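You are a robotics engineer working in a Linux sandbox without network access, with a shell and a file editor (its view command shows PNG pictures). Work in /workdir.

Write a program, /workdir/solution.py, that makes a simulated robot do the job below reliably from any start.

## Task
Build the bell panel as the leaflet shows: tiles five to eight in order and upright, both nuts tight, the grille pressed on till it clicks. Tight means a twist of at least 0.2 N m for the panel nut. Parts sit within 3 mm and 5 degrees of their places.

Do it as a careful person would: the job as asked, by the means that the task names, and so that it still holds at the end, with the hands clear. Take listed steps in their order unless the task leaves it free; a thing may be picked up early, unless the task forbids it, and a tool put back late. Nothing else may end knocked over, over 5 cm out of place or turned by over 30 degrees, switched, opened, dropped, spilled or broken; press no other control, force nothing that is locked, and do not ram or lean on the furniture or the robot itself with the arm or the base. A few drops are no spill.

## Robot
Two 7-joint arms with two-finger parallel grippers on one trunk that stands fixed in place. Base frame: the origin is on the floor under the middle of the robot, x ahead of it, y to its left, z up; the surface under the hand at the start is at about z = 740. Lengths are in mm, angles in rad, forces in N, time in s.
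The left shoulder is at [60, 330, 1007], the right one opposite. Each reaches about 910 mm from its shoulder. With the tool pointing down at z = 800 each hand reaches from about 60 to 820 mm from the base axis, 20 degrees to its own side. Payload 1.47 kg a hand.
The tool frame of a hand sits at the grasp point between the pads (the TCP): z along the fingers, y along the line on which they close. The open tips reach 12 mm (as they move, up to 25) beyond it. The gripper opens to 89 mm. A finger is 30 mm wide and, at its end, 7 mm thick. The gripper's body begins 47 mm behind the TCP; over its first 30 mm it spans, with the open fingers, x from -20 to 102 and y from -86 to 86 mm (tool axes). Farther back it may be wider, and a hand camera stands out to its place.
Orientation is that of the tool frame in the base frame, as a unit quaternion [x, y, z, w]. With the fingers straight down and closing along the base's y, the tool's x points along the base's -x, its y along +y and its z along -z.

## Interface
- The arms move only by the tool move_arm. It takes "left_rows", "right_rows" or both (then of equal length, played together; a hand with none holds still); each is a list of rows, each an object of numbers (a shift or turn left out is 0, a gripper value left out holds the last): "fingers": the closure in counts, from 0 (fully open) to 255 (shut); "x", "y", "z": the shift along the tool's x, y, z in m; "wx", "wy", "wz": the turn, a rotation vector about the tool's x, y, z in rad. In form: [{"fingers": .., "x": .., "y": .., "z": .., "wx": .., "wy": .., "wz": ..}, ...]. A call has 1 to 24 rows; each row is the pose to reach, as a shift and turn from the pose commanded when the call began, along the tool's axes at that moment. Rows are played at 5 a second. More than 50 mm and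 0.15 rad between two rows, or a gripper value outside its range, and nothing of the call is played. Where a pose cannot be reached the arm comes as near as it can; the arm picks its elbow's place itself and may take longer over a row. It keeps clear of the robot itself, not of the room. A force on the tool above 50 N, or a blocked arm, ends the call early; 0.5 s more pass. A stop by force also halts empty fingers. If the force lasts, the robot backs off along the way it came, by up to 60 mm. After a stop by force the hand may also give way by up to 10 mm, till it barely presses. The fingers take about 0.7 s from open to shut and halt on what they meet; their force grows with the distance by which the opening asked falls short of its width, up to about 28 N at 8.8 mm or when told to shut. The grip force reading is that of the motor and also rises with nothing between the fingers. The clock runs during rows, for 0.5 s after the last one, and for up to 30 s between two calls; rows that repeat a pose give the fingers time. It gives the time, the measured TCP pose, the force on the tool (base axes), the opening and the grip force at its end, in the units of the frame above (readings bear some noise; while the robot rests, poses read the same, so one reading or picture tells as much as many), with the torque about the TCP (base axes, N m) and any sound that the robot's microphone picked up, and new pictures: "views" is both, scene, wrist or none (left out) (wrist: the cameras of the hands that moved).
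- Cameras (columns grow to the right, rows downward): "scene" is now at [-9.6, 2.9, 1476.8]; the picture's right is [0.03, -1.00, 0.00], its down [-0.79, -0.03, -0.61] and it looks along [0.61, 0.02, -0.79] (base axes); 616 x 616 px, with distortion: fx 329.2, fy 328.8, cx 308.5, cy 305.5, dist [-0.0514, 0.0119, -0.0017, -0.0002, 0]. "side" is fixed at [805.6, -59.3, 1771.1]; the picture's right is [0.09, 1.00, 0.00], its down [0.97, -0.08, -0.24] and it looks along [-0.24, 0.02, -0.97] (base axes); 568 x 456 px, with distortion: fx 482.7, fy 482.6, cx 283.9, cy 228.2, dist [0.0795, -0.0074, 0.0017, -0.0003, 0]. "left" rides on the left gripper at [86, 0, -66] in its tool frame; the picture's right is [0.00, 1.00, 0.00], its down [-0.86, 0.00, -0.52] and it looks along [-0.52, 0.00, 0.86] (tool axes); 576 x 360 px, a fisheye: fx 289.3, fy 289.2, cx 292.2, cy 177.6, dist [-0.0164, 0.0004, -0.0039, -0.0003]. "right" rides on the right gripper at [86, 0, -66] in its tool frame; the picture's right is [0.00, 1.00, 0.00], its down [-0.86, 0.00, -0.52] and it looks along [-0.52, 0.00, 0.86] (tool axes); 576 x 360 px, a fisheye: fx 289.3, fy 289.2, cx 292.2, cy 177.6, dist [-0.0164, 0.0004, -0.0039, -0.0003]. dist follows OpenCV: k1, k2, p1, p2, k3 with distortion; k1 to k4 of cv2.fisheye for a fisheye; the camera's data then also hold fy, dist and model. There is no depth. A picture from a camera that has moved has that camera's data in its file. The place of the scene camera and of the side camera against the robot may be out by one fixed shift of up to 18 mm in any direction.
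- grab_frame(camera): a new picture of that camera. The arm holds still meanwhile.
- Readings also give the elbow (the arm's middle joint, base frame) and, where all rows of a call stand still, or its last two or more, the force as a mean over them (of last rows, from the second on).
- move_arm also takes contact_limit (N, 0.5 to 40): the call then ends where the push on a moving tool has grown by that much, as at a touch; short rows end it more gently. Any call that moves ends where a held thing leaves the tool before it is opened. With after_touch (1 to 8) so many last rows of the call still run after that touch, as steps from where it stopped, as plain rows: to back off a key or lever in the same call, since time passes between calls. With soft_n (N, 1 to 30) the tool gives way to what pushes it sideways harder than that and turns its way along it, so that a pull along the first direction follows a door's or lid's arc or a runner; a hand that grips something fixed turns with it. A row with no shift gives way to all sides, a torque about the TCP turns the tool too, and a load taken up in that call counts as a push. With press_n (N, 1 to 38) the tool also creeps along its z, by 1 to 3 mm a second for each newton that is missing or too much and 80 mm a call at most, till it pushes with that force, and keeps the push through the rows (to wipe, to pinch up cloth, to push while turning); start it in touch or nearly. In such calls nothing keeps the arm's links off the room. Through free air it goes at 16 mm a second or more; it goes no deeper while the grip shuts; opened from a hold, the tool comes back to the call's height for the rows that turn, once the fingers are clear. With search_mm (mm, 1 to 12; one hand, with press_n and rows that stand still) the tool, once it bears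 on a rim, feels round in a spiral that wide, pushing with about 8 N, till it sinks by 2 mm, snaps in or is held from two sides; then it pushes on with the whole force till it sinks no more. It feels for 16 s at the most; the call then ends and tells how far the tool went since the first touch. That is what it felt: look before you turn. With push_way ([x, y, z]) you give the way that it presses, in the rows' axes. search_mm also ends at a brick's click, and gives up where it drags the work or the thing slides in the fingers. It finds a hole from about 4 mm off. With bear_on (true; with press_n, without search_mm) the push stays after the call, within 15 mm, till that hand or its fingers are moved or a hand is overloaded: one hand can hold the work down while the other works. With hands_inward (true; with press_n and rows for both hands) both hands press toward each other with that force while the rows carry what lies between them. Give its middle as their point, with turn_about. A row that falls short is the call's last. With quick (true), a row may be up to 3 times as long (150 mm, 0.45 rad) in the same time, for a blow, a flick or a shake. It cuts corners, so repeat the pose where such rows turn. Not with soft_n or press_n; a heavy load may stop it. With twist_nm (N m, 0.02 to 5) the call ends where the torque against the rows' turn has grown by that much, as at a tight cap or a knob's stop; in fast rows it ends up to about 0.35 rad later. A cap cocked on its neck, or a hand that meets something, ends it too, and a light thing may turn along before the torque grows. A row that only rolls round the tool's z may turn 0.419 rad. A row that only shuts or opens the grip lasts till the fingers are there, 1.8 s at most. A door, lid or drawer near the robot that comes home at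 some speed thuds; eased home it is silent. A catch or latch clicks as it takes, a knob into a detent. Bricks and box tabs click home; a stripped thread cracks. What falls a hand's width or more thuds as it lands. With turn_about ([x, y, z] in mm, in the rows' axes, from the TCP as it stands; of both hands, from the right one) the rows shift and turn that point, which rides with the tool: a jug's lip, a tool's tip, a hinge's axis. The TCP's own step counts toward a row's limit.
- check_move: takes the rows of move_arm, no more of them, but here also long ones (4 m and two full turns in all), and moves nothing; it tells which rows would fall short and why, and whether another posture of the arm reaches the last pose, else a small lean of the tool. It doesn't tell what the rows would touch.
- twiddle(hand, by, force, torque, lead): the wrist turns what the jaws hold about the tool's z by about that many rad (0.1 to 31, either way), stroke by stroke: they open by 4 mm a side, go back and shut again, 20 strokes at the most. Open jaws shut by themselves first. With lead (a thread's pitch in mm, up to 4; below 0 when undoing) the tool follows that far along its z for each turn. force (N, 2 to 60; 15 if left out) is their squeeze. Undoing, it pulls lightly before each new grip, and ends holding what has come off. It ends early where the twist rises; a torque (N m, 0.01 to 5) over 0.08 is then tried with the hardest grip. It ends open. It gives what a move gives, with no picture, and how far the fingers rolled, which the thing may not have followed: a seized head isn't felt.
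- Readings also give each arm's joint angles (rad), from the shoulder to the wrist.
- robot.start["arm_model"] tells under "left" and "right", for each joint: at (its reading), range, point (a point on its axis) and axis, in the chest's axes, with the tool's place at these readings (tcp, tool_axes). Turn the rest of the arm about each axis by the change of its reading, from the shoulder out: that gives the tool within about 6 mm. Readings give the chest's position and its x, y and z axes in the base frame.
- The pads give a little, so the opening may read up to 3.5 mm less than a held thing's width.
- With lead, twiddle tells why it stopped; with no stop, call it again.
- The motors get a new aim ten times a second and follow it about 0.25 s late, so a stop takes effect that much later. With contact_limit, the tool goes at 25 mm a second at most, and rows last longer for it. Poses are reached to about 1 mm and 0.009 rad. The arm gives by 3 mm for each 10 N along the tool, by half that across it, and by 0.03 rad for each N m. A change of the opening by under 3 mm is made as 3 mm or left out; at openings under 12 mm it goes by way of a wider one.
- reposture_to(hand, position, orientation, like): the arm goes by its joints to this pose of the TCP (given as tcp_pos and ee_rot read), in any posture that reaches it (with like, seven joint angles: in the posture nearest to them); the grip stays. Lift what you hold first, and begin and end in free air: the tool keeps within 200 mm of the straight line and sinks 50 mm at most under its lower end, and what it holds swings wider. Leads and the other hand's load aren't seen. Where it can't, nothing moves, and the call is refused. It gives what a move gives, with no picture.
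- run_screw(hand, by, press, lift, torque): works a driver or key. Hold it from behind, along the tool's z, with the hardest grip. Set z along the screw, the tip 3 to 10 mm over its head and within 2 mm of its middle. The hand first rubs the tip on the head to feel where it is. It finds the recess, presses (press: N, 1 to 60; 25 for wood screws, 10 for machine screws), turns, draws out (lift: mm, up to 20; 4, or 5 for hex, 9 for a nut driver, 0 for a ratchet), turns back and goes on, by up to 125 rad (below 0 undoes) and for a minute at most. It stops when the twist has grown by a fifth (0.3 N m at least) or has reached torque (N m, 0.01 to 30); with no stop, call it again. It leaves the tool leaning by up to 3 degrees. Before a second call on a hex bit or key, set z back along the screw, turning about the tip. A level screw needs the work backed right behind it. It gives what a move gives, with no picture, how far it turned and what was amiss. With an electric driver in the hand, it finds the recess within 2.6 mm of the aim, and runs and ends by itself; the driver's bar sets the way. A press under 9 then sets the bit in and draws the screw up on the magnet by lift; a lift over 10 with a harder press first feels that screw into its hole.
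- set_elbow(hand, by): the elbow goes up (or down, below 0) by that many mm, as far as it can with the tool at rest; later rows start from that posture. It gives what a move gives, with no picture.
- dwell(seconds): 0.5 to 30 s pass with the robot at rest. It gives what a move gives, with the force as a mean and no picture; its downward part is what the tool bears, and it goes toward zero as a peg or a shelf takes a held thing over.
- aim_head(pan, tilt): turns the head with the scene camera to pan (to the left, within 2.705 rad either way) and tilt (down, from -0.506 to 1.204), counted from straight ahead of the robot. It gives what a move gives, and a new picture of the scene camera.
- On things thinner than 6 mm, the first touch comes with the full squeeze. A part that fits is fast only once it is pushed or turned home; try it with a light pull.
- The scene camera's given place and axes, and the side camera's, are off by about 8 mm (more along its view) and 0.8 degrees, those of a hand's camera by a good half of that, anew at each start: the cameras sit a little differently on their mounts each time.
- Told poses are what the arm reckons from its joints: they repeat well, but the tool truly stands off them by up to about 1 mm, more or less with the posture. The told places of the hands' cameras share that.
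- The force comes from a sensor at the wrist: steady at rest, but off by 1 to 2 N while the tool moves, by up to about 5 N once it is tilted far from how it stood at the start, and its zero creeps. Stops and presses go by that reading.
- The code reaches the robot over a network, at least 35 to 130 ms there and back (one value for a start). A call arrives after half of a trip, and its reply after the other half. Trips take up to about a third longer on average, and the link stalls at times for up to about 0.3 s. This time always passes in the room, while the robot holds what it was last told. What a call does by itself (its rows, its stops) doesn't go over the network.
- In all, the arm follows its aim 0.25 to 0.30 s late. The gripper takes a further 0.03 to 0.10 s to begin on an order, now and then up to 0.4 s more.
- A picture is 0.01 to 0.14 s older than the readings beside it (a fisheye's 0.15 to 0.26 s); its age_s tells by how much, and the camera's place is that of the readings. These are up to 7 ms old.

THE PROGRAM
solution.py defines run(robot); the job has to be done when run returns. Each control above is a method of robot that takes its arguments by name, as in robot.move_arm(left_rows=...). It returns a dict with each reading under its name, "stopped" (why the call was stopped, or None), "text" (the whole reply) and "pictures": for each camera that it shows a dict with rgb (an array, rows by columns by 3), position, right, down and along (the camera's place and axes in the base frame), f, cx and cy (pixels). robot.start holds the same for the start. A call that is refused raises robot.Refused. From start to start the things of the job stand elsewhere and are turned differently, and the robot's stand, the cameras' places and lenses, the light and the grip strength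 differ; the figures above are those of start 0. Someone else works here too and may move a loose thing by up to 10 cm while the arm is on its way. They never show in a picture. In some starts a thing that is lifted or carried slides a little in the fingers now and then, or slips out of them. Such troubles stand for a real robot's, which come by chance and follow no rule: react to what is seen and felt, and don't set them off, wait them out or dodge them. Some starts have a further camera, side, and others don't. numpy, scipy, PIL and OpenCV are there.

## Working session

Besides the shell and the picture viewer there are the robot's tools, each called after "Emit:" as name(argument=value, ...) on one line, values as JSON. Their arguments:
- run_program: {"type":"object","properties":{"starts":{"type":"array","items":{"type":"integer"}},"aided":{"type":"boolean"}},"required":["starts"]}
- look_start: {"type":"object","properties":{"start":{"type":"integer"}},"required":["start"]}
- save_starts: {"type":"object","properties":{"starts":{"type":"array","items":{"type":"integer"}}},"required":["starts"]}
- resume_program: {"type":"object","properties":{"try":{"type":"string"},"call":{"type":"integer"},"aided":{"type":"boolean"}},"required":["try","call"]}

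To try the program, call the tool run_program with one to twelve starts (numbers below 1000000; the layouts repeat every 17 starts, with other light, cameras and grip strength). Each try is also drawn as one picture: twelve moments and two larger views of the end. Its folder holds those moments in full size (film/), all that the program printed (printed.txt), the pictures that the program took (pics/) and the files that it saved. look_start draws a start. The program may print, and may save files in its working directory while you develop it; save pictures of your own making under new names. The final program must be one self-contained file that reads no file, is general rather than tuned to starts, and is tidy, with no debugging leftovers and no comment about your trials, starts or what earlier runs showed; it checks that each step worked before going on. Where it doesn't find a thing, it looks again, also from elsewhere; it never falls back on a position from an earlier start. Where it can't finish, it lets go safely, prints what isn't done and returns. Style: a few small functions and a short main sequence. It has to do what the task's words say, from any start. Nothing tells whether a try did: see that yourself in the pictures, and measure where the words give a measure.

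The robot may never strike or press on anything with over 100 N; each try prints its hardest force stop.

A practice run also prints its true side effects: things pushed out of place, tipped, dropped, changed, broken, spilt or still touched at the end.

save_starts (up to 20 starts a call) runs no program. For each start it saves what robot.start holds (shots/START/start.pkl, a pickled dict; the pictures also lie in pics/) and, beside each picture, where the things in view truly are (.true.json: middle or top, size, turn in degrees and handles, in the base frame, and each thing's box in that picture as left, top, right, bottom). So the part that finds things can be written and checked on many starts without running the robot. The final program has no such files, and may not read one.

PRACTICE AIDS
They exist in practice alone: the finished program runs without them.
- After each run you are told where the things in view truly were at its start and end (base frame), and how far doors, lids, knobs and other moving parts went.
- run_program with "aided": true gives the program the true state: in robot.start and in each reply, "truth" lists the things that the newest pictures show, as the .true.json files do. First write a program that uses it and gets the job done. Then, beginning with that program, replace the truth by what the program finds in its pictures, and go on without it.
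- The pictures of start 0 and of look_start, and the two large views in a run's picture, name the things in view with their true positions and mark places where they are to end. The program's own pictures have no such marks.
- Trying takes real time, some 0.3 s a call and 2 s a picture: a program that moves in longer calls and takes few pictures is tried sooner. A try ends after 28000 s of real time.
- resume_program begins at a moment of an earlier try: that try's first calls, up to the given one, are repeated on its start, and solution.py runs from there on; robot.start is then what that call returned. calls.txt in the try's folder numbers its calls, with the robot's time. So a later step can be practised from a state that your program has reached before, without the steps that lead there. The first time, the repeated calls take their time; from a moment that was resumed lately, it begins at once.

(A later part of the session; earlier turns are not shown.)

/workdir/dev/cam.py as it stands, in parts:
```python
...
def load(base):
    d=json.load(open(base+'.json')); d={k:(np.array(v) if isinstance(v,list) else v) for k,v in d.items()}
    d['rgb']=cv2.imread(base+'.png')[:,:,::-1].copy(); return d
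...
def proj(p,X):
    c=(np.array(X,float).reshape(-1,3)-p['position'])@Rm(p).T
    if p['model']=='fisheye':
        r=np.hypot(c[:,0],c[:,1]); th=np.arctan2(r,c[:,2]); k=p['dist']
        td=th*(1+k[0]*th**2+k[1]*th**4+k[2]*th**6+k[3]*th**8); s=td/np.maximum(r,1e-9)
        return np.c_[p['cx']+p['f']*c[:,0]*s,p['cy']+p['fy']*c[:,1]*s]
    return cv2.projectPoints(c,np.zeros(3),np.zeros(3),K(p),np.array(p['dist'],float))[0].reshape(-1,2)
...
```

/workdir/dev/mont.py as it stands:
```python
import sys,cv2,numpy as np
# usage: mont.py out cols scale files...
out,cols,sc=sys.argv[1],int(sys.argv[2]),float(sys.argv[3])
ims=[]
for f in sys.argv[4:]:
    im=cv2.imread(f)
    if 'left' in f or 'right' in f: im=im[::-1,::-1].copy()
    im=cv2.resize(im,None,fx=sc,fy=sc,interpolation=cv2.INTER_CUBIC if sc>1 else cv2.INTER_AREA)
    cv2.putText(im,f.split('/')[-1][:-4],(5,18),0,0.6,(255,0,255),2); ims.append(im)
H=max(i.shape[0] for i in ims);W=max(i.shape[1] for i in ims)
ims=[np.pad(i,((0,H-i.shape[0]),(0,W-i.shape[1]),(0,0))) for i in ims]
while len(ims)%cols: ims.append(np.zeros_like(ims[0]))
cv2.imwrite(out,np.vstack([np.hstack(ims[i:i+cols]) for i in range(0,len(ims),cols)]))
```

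```bash
cd /workdir; cat runs/004_start0/printed.txt | cut -c1-230 | tail -n +20; ls runs/004_start0/pics | tr '\n' ' '
```

```text
chest axes: [[1.0, 0.0001, 0.0], [-0.0001, 1.0, 0.0], [0.0, 0.0, 1.0]]
head pan, tilt: [0.031, 0.909]
jump right [450, -150, 950] err [-0.3  0.2 -0.4] [-0.002  0.     0.004] None clock 3.8 real 1.4 [ 0.43 -0.11  0.    2.22 -0.    1.04 -2.71] [ 0.01 -0.   -0.01  0.   -0.    0.    0.  ]
{'stopped': None, 'text': 'right hand would fall short: row 1 (row 1: the arm is stretched; short by 117.0 mm and 0.0 rad; no clear posture reaches the last pose from here)', 'right hand would fall short': 'row 1 (row 1: the arm i
jump right [601.6   0.  882.9] err [-0.2 -0.9 -0.1] [-0.002  0.    -0.002] None clock 6.3 real 1.9 [ 0.55  0.64  0.    1.39 -0.    1.11 -2.59] [ 0. -0. -0.  0.  0.  0.  0.]
   view [585, 0, 772] 0 0 190 real 1.0 0.7 [601.4  -0.9 882.8] 6.3 taken
jump right [596.8  11.8 882.9] err [ 0.3  0.1 -1. ] [0.     0.     0.0031] None clock 15.2 real 5.2 [ 0.57  0.65  0.    1.38 -0.    1.12  2.92] [ 0.03  0.   -0.05 -0.    0.03 -0.   -0.02]
   view [585, 0, 772] 45 0 190 real 0.9 0.6 [597.1  11.9 881.9] 15.2 taken
jump right [585.   16.6 882.9] err [-0.4 -0.1 -0.3] [-0.     -0.0028  0.0028] None clock 17.9 real 1.2 [ 0.58  0.62  0.    1.42 -0.    1.1   2.15] [-0.01 -0.    0.02  0.01 -0.01 -0.    0.  ]
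   view [585, 0, 772] 90 0 190 real 0.7 0.6 [584.6  16.5 882.6] 17.9 taken
jump right [573.2  11.8 882.9] err [-0.1 -0.2  0. ] [-0.0008 -0.0018 -0.0005] None clock 20.8 real 1.2 [ 0.59  0.57  0.    1.5  -0.    1.07  1.37] [-0. -0.  0.  0. -0. -0.  0.]
   view [585, 0, 772] 135 0 190 real 1.0 0.6 [573.1  11.6 882.9] 20.8 taken
jump right [568.4   0.  882.9] err [-0.3 -0.2 -0.3] [-0.    -0.004 -0.002] None clock 23.6 real 1.3 [ 0.58  0.53  0.    1.56 -0.    1.05  0.58] [-0.   -0.    0.01  0.01 -0.01 -0.01  0.01]
   view [585, 0, 772] 180 0 190 real 0.8 0.6 [ 5.681e+02 -2.000e-01  8.826e+02] 23.6 taken
jump right [573.2 -11.8 882.9] err [-0.3  0.1  0.4] [ 0.0015 -0.0037  0.0023] None clock 26.5 real 1.3 [ 0.55  0.53  0.    1.57 -0.    1.05 -0.23] [-0.02 -0.    0.02  0.01 -0.01 -0.    0.01]
   view [585, 0, 772] -135 0 190 real 1.0 0.7 [572.9 -11.7 883.3] 26.5 taken
jump right [585.  -16.6 882.9] err [ 0.1 -0.1 -0.1] [ 0.     -0.0028  0.0057] None clock 29.3 real 1.3 [ 0.54  0.55  0.    1.53 -0.    1.06 -1.03] [ 0.01 -0.   -0.    0.    0.   -0.   -0.01]
   view [585, 0, 772] -90 0 190 real 0.7 0.6 [585.1 -16.7 882.8] 29.3 taken
jump right [596.8 -11.8 882.9] err [-0.1 -0.3 -0.1] [ 0.      0.     -0.0005] None clock 32.1 real 1.2 [ 0.53  0.6   0.    1.45 -0.    1.09 -1.82] [-0.01  0.    0.02  0.   -0.01  0.    0.01]
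   view [585, 0, 772] -45 0 190 real 0.9 0.6 [596.7 -12.1 882.8] 32.1 taken
jump right [451.6   0.  875.9] err [-0.6  0.2  0.4] [ 0.004 -0.008  0.   ] None clock 34.8 real 1.2 [ 0.7   0.24  0.    2.01 -0.    0.89 -2.44] [-0.02 -0.01  0.02  0.01 -0.01 -0.01  0.01]
   view [435, 0, 765] 0 0 190 real 0.7 0.6 [4.510e+02 2.000e-01 8.763e+02] 34.8 taken
jump right [435.   16.6 875.9] err [ 0.1  0.4 -0.1] [-0.     -0.0028 -0.0014] None clock 42.0 real 4.4 [ 0.75  0.24  0.    2.02 -0.    0.89  2.32] [ 0.03 -0.   -0.03  0.    0.01 -0.   -0.  ]
   view [435, 0, 765] 90 0 190 real 0.9 0.6 [435.1  17.  875.8] 42.0 taken
jump right [418.4   0.  875.9] err [ 0.1 -0.1 -0.1] [ 0.002 -0.    -0.002] None clock 45.7 real 1.8 [ 0.74  0.17  0.    2.11 -0.    0.86  0.74] [-0.05  0.    0.05  0.   -0.01 -0.    0.01]
   view [435, 0, 765] 180 0 190 real 0.7 0.5 [ 4.185e+02 -1.000e-01  8.758e+02] 45.7 taken
jump right [435.  -16.6 875.9] err [ 0.  -0.1 -0.2] [ 0.     -0.0028 -0.    ] None clock 49.4 real 1.7 [ 0.7   0.17  0.    2.11 -0.    0.86 -0.87] [-0.08  0.    0.09  0.   -0.02  0.    0.02]
   view [435, 0, 765] -90 0 190 real 0.8 0.5 [435.  -16.7 875.7] 49.4 taken
no ik [640.1   0.  899.6]
jump right [490.1   0.  892.6] err [-0.4  0.1  0.1] [0.0007 0.0036 0.0039] None clock 53.3 real 1.6 [ 0.57  0.56  0.    1.46  0.2   1.43 -2.63] [-0.03  0.    0.04 -0.   -0.02  0.    0.01]
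   view [435, 0, 765] 0 21 220 real 0.6 0.6 [4.897e+02 1.000e-01 8.927e+02] 53.3 taken
jump right [489.8   0.  932.6] err [-0.3 -0.1 -0.1] [ 0.002   0.0016 -0.0004] None clock 55.4 real 0.7 [ 0.57  0.53  0.    1.39  0.19  1.53 -2.61] [-0.04 -0.    0.05  0.   -0.02 -0.    0.01]
   view [435, 0, 765] 0 21 260 real 0.7 0.6 [ 4.895e+02 -1.000e-01  9.325e+02] 55.4 taken
jump right [529.3  80.  809.6] err [ 0.4  0.2 -0.2] [-0.0023  0.0027  0.0016] None clock 61.5 real 3.4 [ 0.77  0.56  0.    1.83 -0.51  0.54  1.18] [ 0.01  0.   -0.02 -0.    0.02  0.   -0.02]
   view [585, 80, 772] 180 21 130 real 0.9 0.6 [529.7  80.2 809.4] 61.5 taken
jump right [379.3  80.  802.6] err [-0.5  0.5  0.5] [-0.0007  0.0023  0.0039] None clock 63.9 real 0.8 [ 0.97  0.33  0.    2.2  -0.67  0.5   1.55] [ 0.   -0.    0.    0.    0.    0.   -0.01]
   view [435, 80, 765] 180 21 130 real 0.7 0.6 [378.8  80.5 803.1] 63.9 taken
jump right [529.3 -80.  809.6] err [ 0.   0.2 -0.1] [-0.0007  0.0023  0.0039] None clock 66.5 real 1.0 [ 0.49  0.31  0.    2.25 -0.6   0.3   1.04] [ 0.02 -0.   -0.01  0.    0.02 -0.   -0.02]
   view [585, -80, 772] 180 21 130 real 0.9 0.6 [529.3 -79.8 809.5] 66.5 taken
jump right [379.3 -80.  802.6] err [-0.4 -0.4  0.6] [ 0.0012 -0.0016  0.0043] None clock 69.0 real 1.0 [ 0.66  0.02  0.    2.64 -0.89  0.29  1.49] [ 0.04 -0.01 -0.04  0.   -0.   -0.    0.  ]
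   view [435, -80, 765] 180 21 130 real 0.7 0.6 [378.9 -80.4 803.2] 69.0 taken
jump right [ 741.5   23.7 1058. ] err [-0.3 -0.2  0.3] [-0.0012 -0.0012  0.005 ] None clock 75.0 real 3.3 [ 0.6   0.86  0.    0.7  -0.49  1.19 -2.18] [-0.03 -0.    0.09  0.01 -0.08  0.01  0.02]
   view [830, 0, 930] -15 -35 240 real 0.9 0.5 [ 741.2   23.5 1058.3] 75.0 taken
jump right [ 761.5  -76.3 1058. ] err [-0.5  0.  -0.5] [-0.0012 -0.0012  0.005 ] None clock 77.4 real 0.8 [ 0.44  0.64  0.    1.1  -0.47  0.97 -2.25] [-0.   -0.01  0.    0.01 -0.01 -0.01  0.  ]
   view [850, -100, 930] -15 -35 240 real 0.7 0.6 [ 761.   -76.3 1057.5] 77.4 taken
jump right [ 791.5 -196.3 1058. ] err [ 0.   0.2 -0.3] [0.0021 0.0002 0.0018] None clock 79.5 real 0.7 [ 0.25  0.57  0.    1.22 -0.39  0.84 -2.45] [-0.02 -0.    0.03 -0.   -0.02  0.    0.01]
   view [880, -220, 930] -15 -35 240 real 0.7 0.7 [ 791.5 -196.1 1057.7] 79.5 taken
jump right [701.5   3.7 948. ] err [-0.2  0.9 -0.6] [-0.0024  0.0002 -0.0041] None clock 82.1 real 1.0 [ 0.58  0.63  0.    1.38 -0.64  0.8  -1.92] [ 0.01  0.   -0.01 -0.    0.01  0.    0.  ]
   view [790, -20, 820] -15 -35 240 real 0.7 0.6 [701.3   4.6 947.4] 82.1 taken
jump right [ 731.5 -116.3  948. ] err [-0.5  0.   0.9] [ 0.0062 -0.0028  0.0009] None clock 84.2 real 0.7 [ 0.38  0.52  0.    1.58 -0.62  0.62 -2.07] [ 0.01 -0.   -0.01  0.01  0.01 -0.01 -0.  ]
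   view [820, -140, 820] -15 -35 240 real 0.7 0.5 [ 731.  -116.3  948.9] 84.2 taken
jump right [ 761.5 -236.3  948. ] err [-0.1  2.6 -0.4] [ 0.0046 -0.0007  0.0002] None clock 87.2 real 1.2 [ 0.17  0.5   0.    1.64 -0.53  0.5  -2.31] [-0.01  0.    0.01 -0.   -0.01  0.    0.01]
   view [850, -260, 820] -15 -35 240 real 0.9 0.5 [ 761.4 -233.7  947.6] 87.2 taken
jump right [450, -150, 950] err [0.8 0.3 0. ] [ 0.004 -0.002 -0.004] None clock 90.6 real 1.5 [ 0.43 -0.11  0.    2.22 -0.    1.04 -2.71] [-0.07  0.    0.07  0.    0.01 -0.   -0.  ]
jump right [500, -150, 850] err [ 0.4 -0.3 -0.5] [-0.0028  0.      0.0028] None clock 96.6 real 3.4 [ 0.39  0.18  0.    2.18 -0.    0.78  1.96] [ 0.01  0.   -0.01 -0.    0.    0.   -0.  ]
[0.2 0.1 0.3]
[0.2 0.1 0.3]
[ 0.5 -0.9  0.5]
[ 0.5 -0.8  0.5]
[ 0.5 -0.8  0.5]
[ 0.5 -2.2  0.2]
[ 0.5 -2.1  0.2]
[ 0.5 -2.1  0.2]
[ 0.5 -2.1  0.2]
[ 0.5 -2.1  0.2]
[ 0.3 -0.6  0.4]
[ 0.3 -0.7  0.4]
[ 0.3 -0.7  0.4]
[ 0.3 -0.7  0.4]
[0.5 0.2 0.5]
[0.5 0.1 0.5]
go right [ 520 -170  840] err [-0.1  0.4 -0.5] [-0.0028  0.     -0.0028] None clock 113.5 real 0.5 [ 0.37  0.23 -0.03  2.15  0.01  0.76  1.9 ] [0.1, -0.2, 0.0] 88.8
go right [ 520 -170  840] err [-0.3 -0.5  0.1] [ 0.0057 -0.     -0.0028] None clock 114.5 real 0.5 [ 0.36  0.23 -0.03  2.15  0.02  0.76  1.89] [0.2, -0.1, 0.1] 88.8
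go right [ 520 -170  840] err [-0.4  0.3  0. ] [-0.0028  0.      0.0057] None clock 115.5 real 0.7 [ 0.37  0.23 -0.03  2.15  0.01  0.76  1.9 ] [0.0, 0.0, 0.1] 88.8
go right [ 520 -170  820] err [ 0.6 -0.1  0. ] [-0.0028  0.     -0.0028] None clock 116.7 real 0.6 [ 0.37  0.27 -0.03  2.16  0.01  0.71  1.9 ] [0.1, -0.2, 0.0] 88.8
go right [ 520 -170  820] err [ 0.7 -0.1  0.2] [ 0.0071  0.0014 -0.0028] None clock 117.7 real 0.5 [ 0.36  0.27 -0.03  2.16  0.02  0.71  1.89] [0.1, -0.1, 0.0] 88.8
go right [ 520 -170  820] err [-0.4  0.1  0.2] [-0.0028  0.      0.0057] None clock 118.7 real 0.5 [ 0.37  0.27 -0.03  2.16  0.01  0.71  1.89] [0.1, 0.1, 0.1] 88.8
jump right [300, -300, 1000] err [ 0.3 -0.2 -0.1] [ 0.0017 -0.001  -0.0018] None clock 123.8 real 2.7 [ 0.12 -0.85  0.    2.62 -0.    1.37 -1.97] [-0.01  0.    0.   -0.    0.01 -0.   -0.01]
000_left.json 000_left.png 000_right.json 000_right.png 000_scene.json 000_scene.png 000_side.json 000_side.png 007_right.json 007_right.png 011_right.json 011_right.png 014_right.json 014_right.png 018_right.json 018_right.png 021_right.json 021_right.png 025_right.json 025_right.png 028_right.json 028_right.png 032_right.json 032_right.png 035_right.json 035_right.png 039_right.json 039_right.png 042_right.json 042_right.png 046_right.json 046_right.png 049_right.json 049_right.png 053_right.json 053_right.png 057_right.json 057_right.png 060_right.json 060_right.png 064_right.json 064_right.png 067_right.json 067_right.png 071_right.json 071_right.png 074_right.json 074_right.png 078_right.json 078_right.png 081_right.json 081_right.png 084_right.json 084_right.png 088_right.json 088_right.png 
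```

```bash
cd /workdir/runs/004_start0/pics; python3 /workdir/dev/mont.py /workdir/pics/m0.png 2 1.7 071_right.png 074_right.png 078_right.png 081_right.png 084_right.png 088_right.png;  python3 /workdir/dev/mont.py /workdir/pics/m1.png 2 1.7 007_right.png 021_right.png 035_right.png 042_right.png 057_right.png 060_right.png
```

```text
(no output)
```

View /workdir/pics/m0.png

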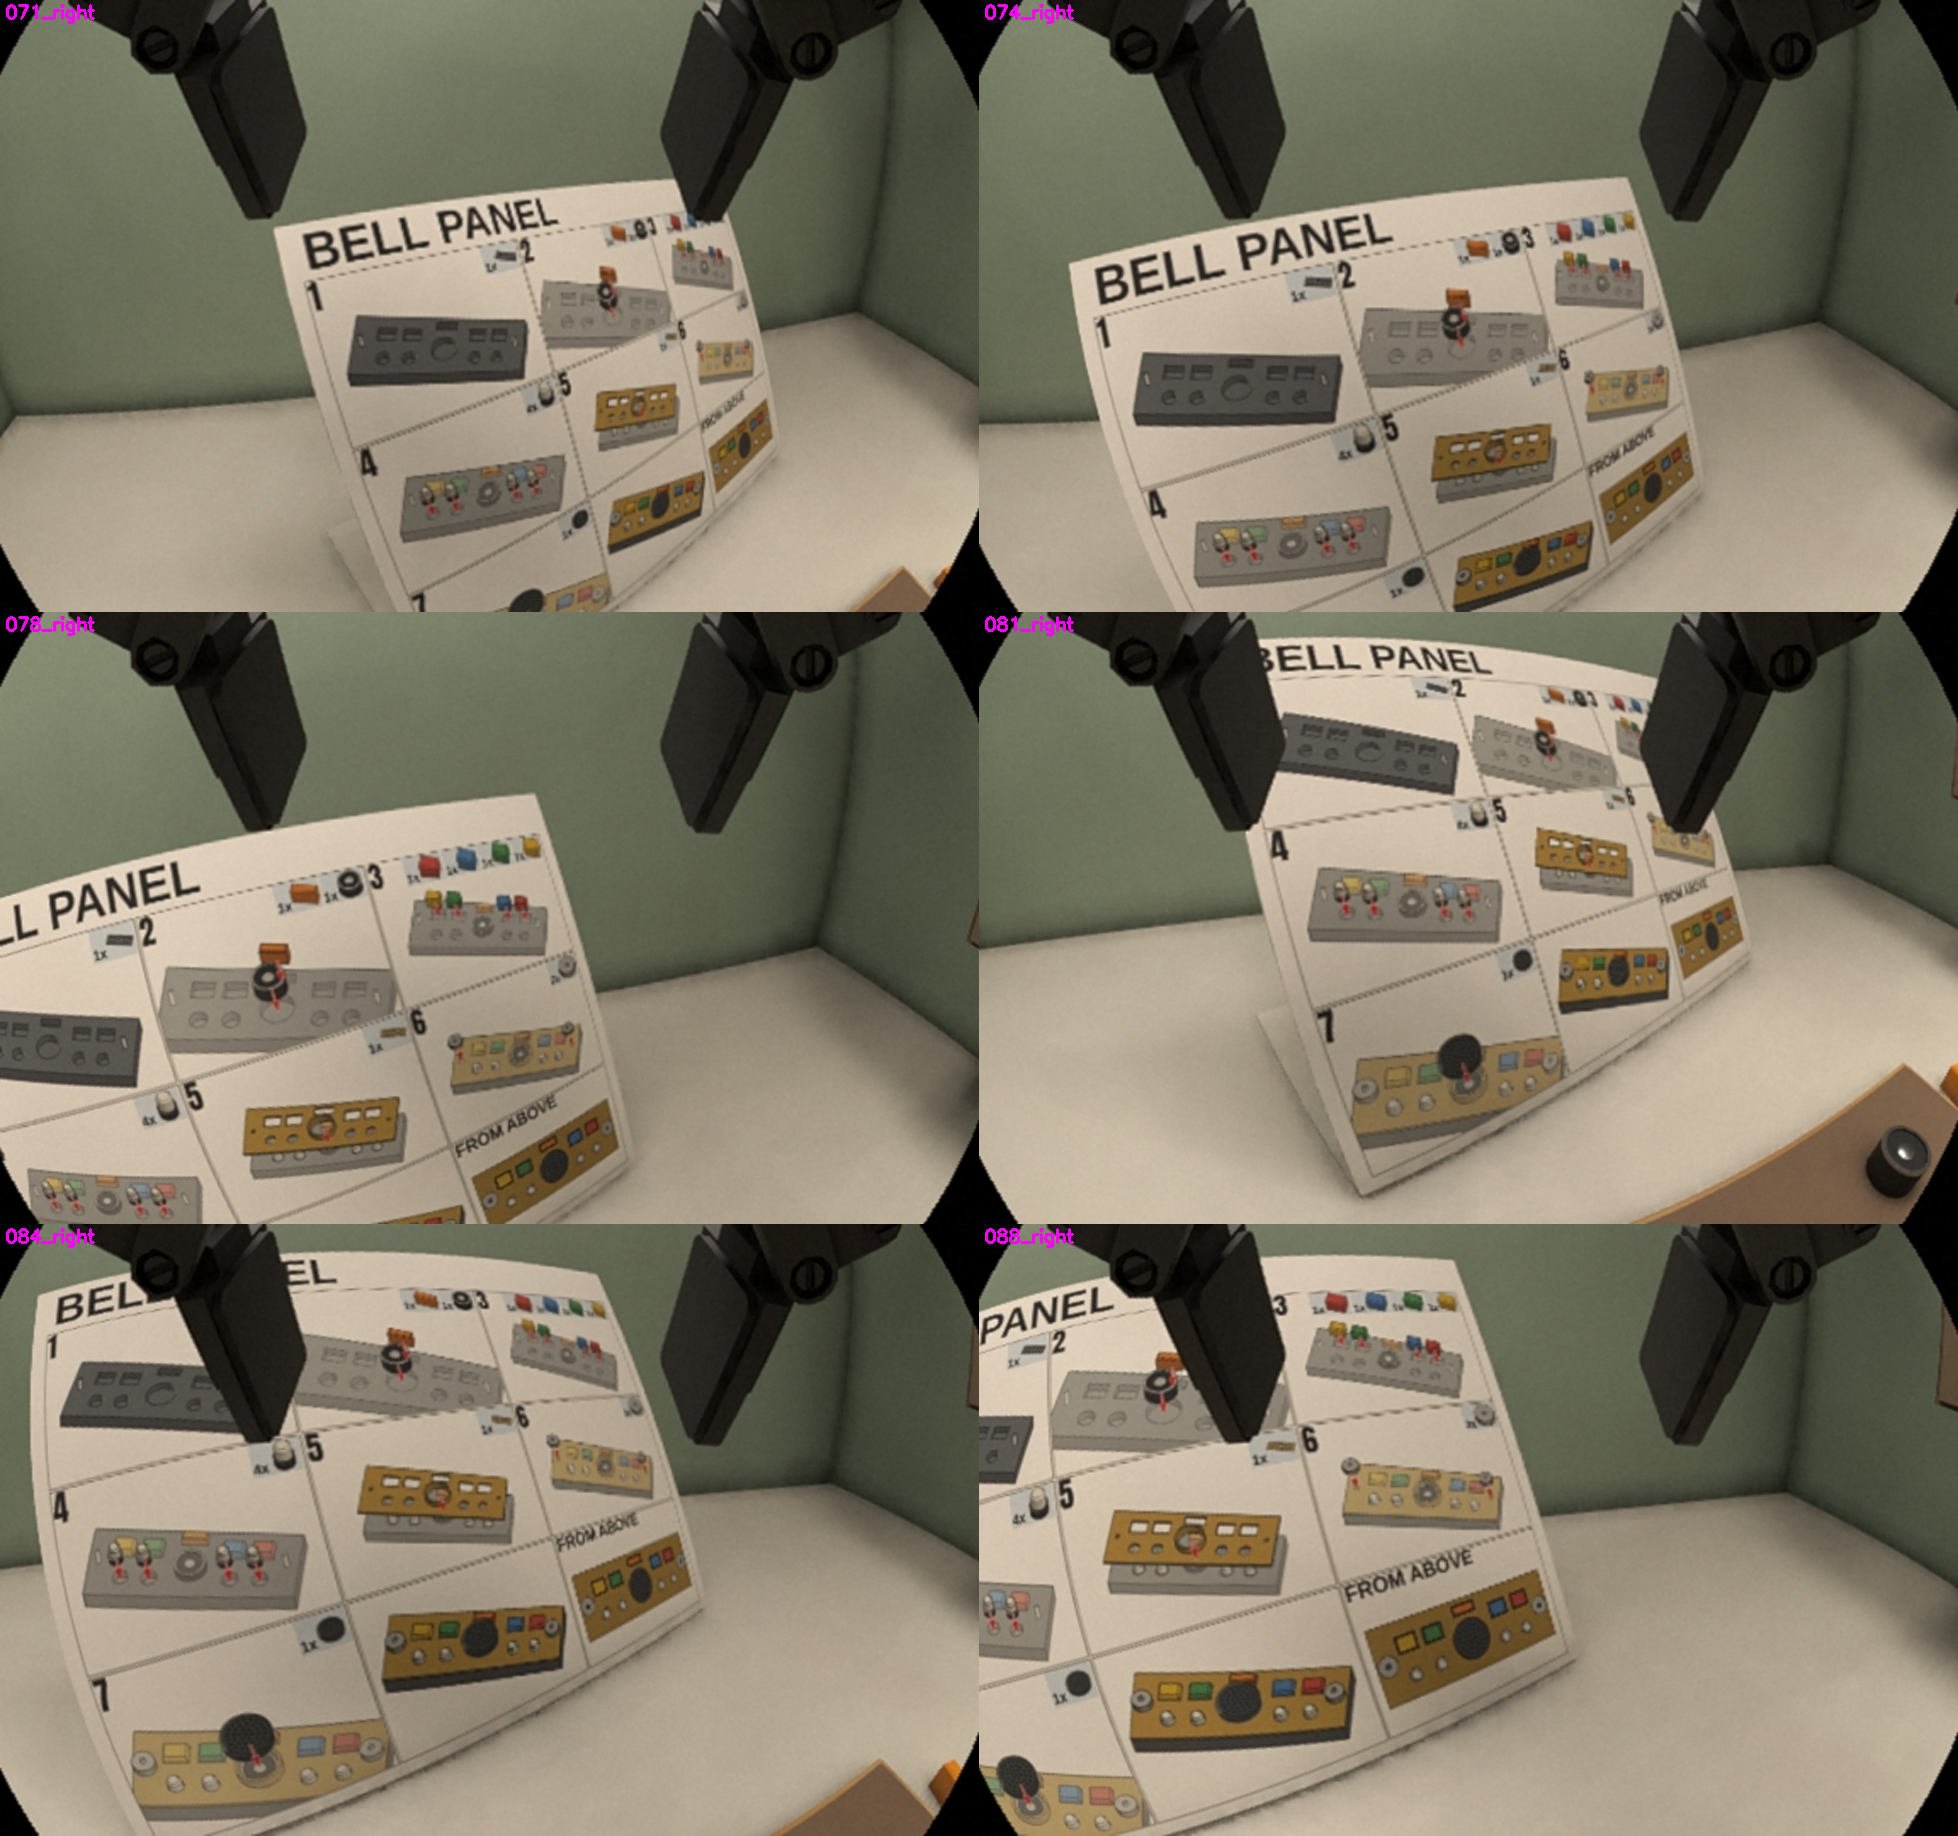

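View /workdir/pics/m1.png

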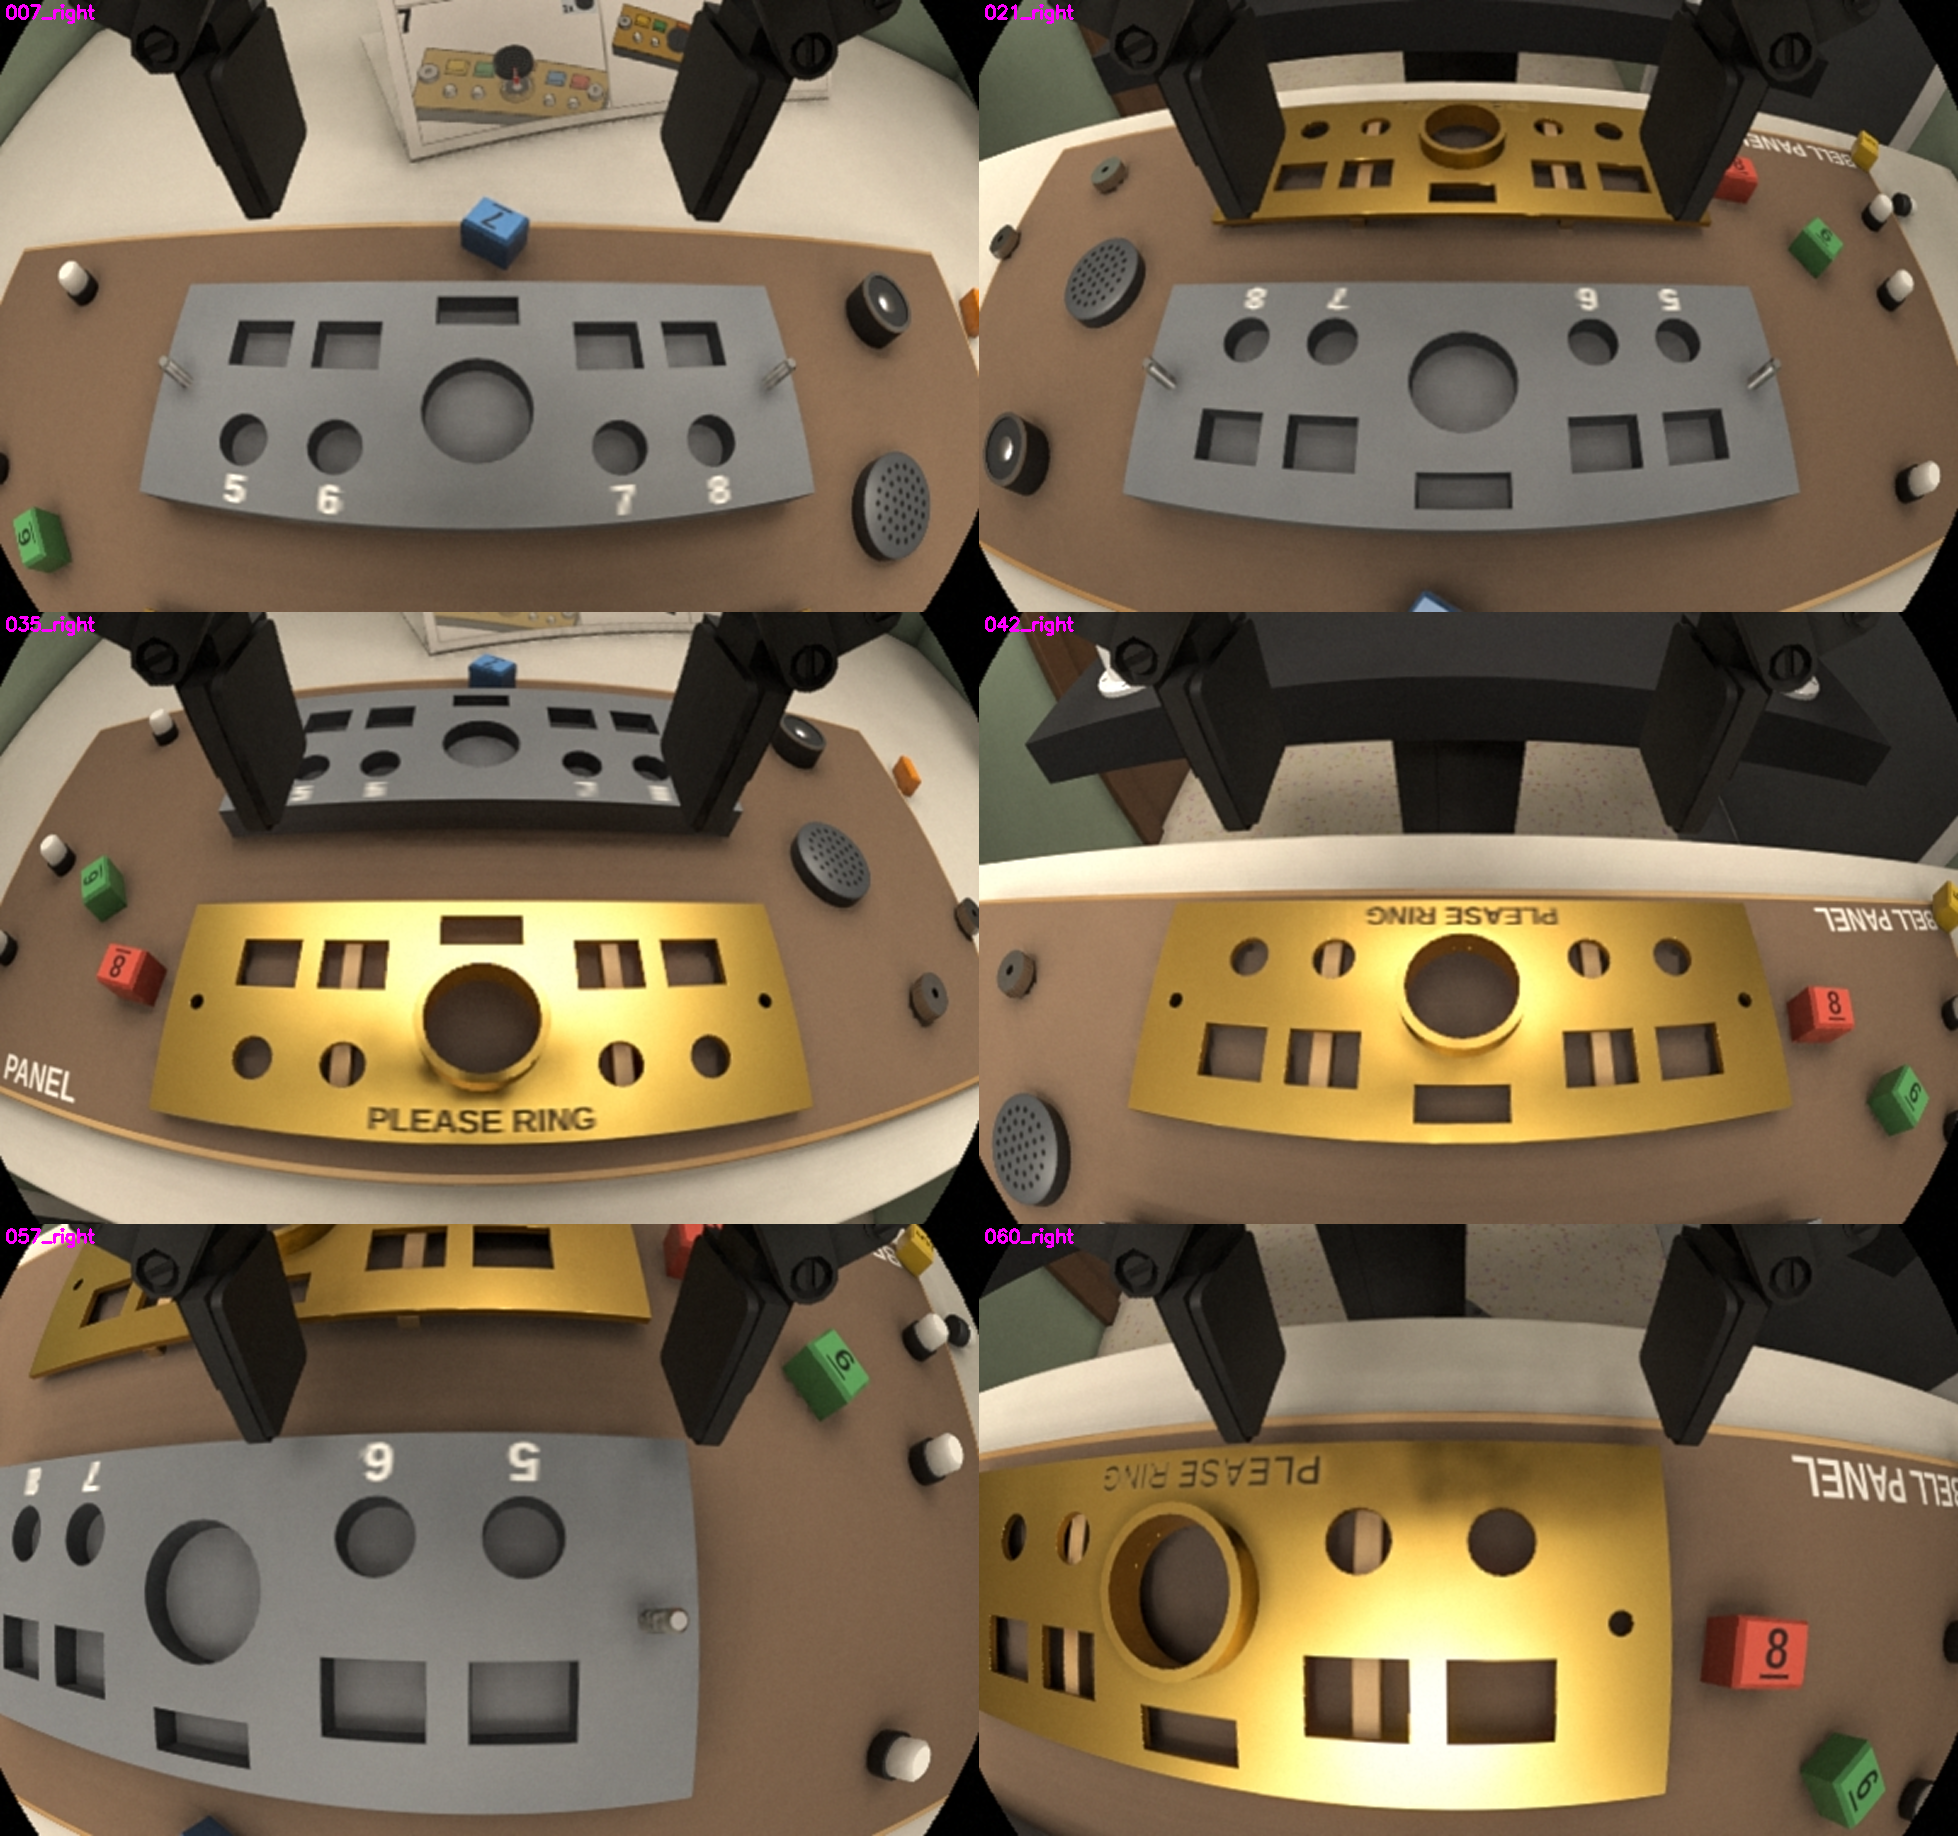

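```bash
cd /workdir/dev; cat >> cam.py <<'E'
def ortho(p,cx,cy,z,hw,hh,s):
    # picture right = -y, up = +x
    u,v=np.meshgrid(np.arange(int(2*hw*s)),np.arange(int(2*hh*s)))
    X=np.c_[cx+hh-v.ravel()/s,cy+hw-u.ravel()/s,np.full(u.size,z)]
    m=proj(p,X).astype(np.float32).reshape(*u.shape,2)
    return cv2.remap(p['rgb'][:,:,::-1].copy(),m[...,0],m[...,1],cv2.INTER_CUBIC)
def grid(im,s,step=10):
    h,w=im.shape[:2]
    for k in range(-30,31):
        x=int(w/2+k*step*s);y=int(h/2+k*step*s)
        for j in range(-30,31): cv2.circle(im,(x,int(h/2+j*step*s)),2 if k%5 or j%5 else 4,(255,0,255),-1)
    return im
E
python3 - <<'E'
from cam import *
d='../runs/004_start0/pics/'
a=grid(ortho(load(d+'007_right'),585,0,772,150,60,6),6)
b=grid(ortho(load(d+'035_right'),435,0,764,150,60,6),6)
cv2.imwrite('../pics/m0.png',np.vstack([a,b]))
E
```

```text
(no output)
```

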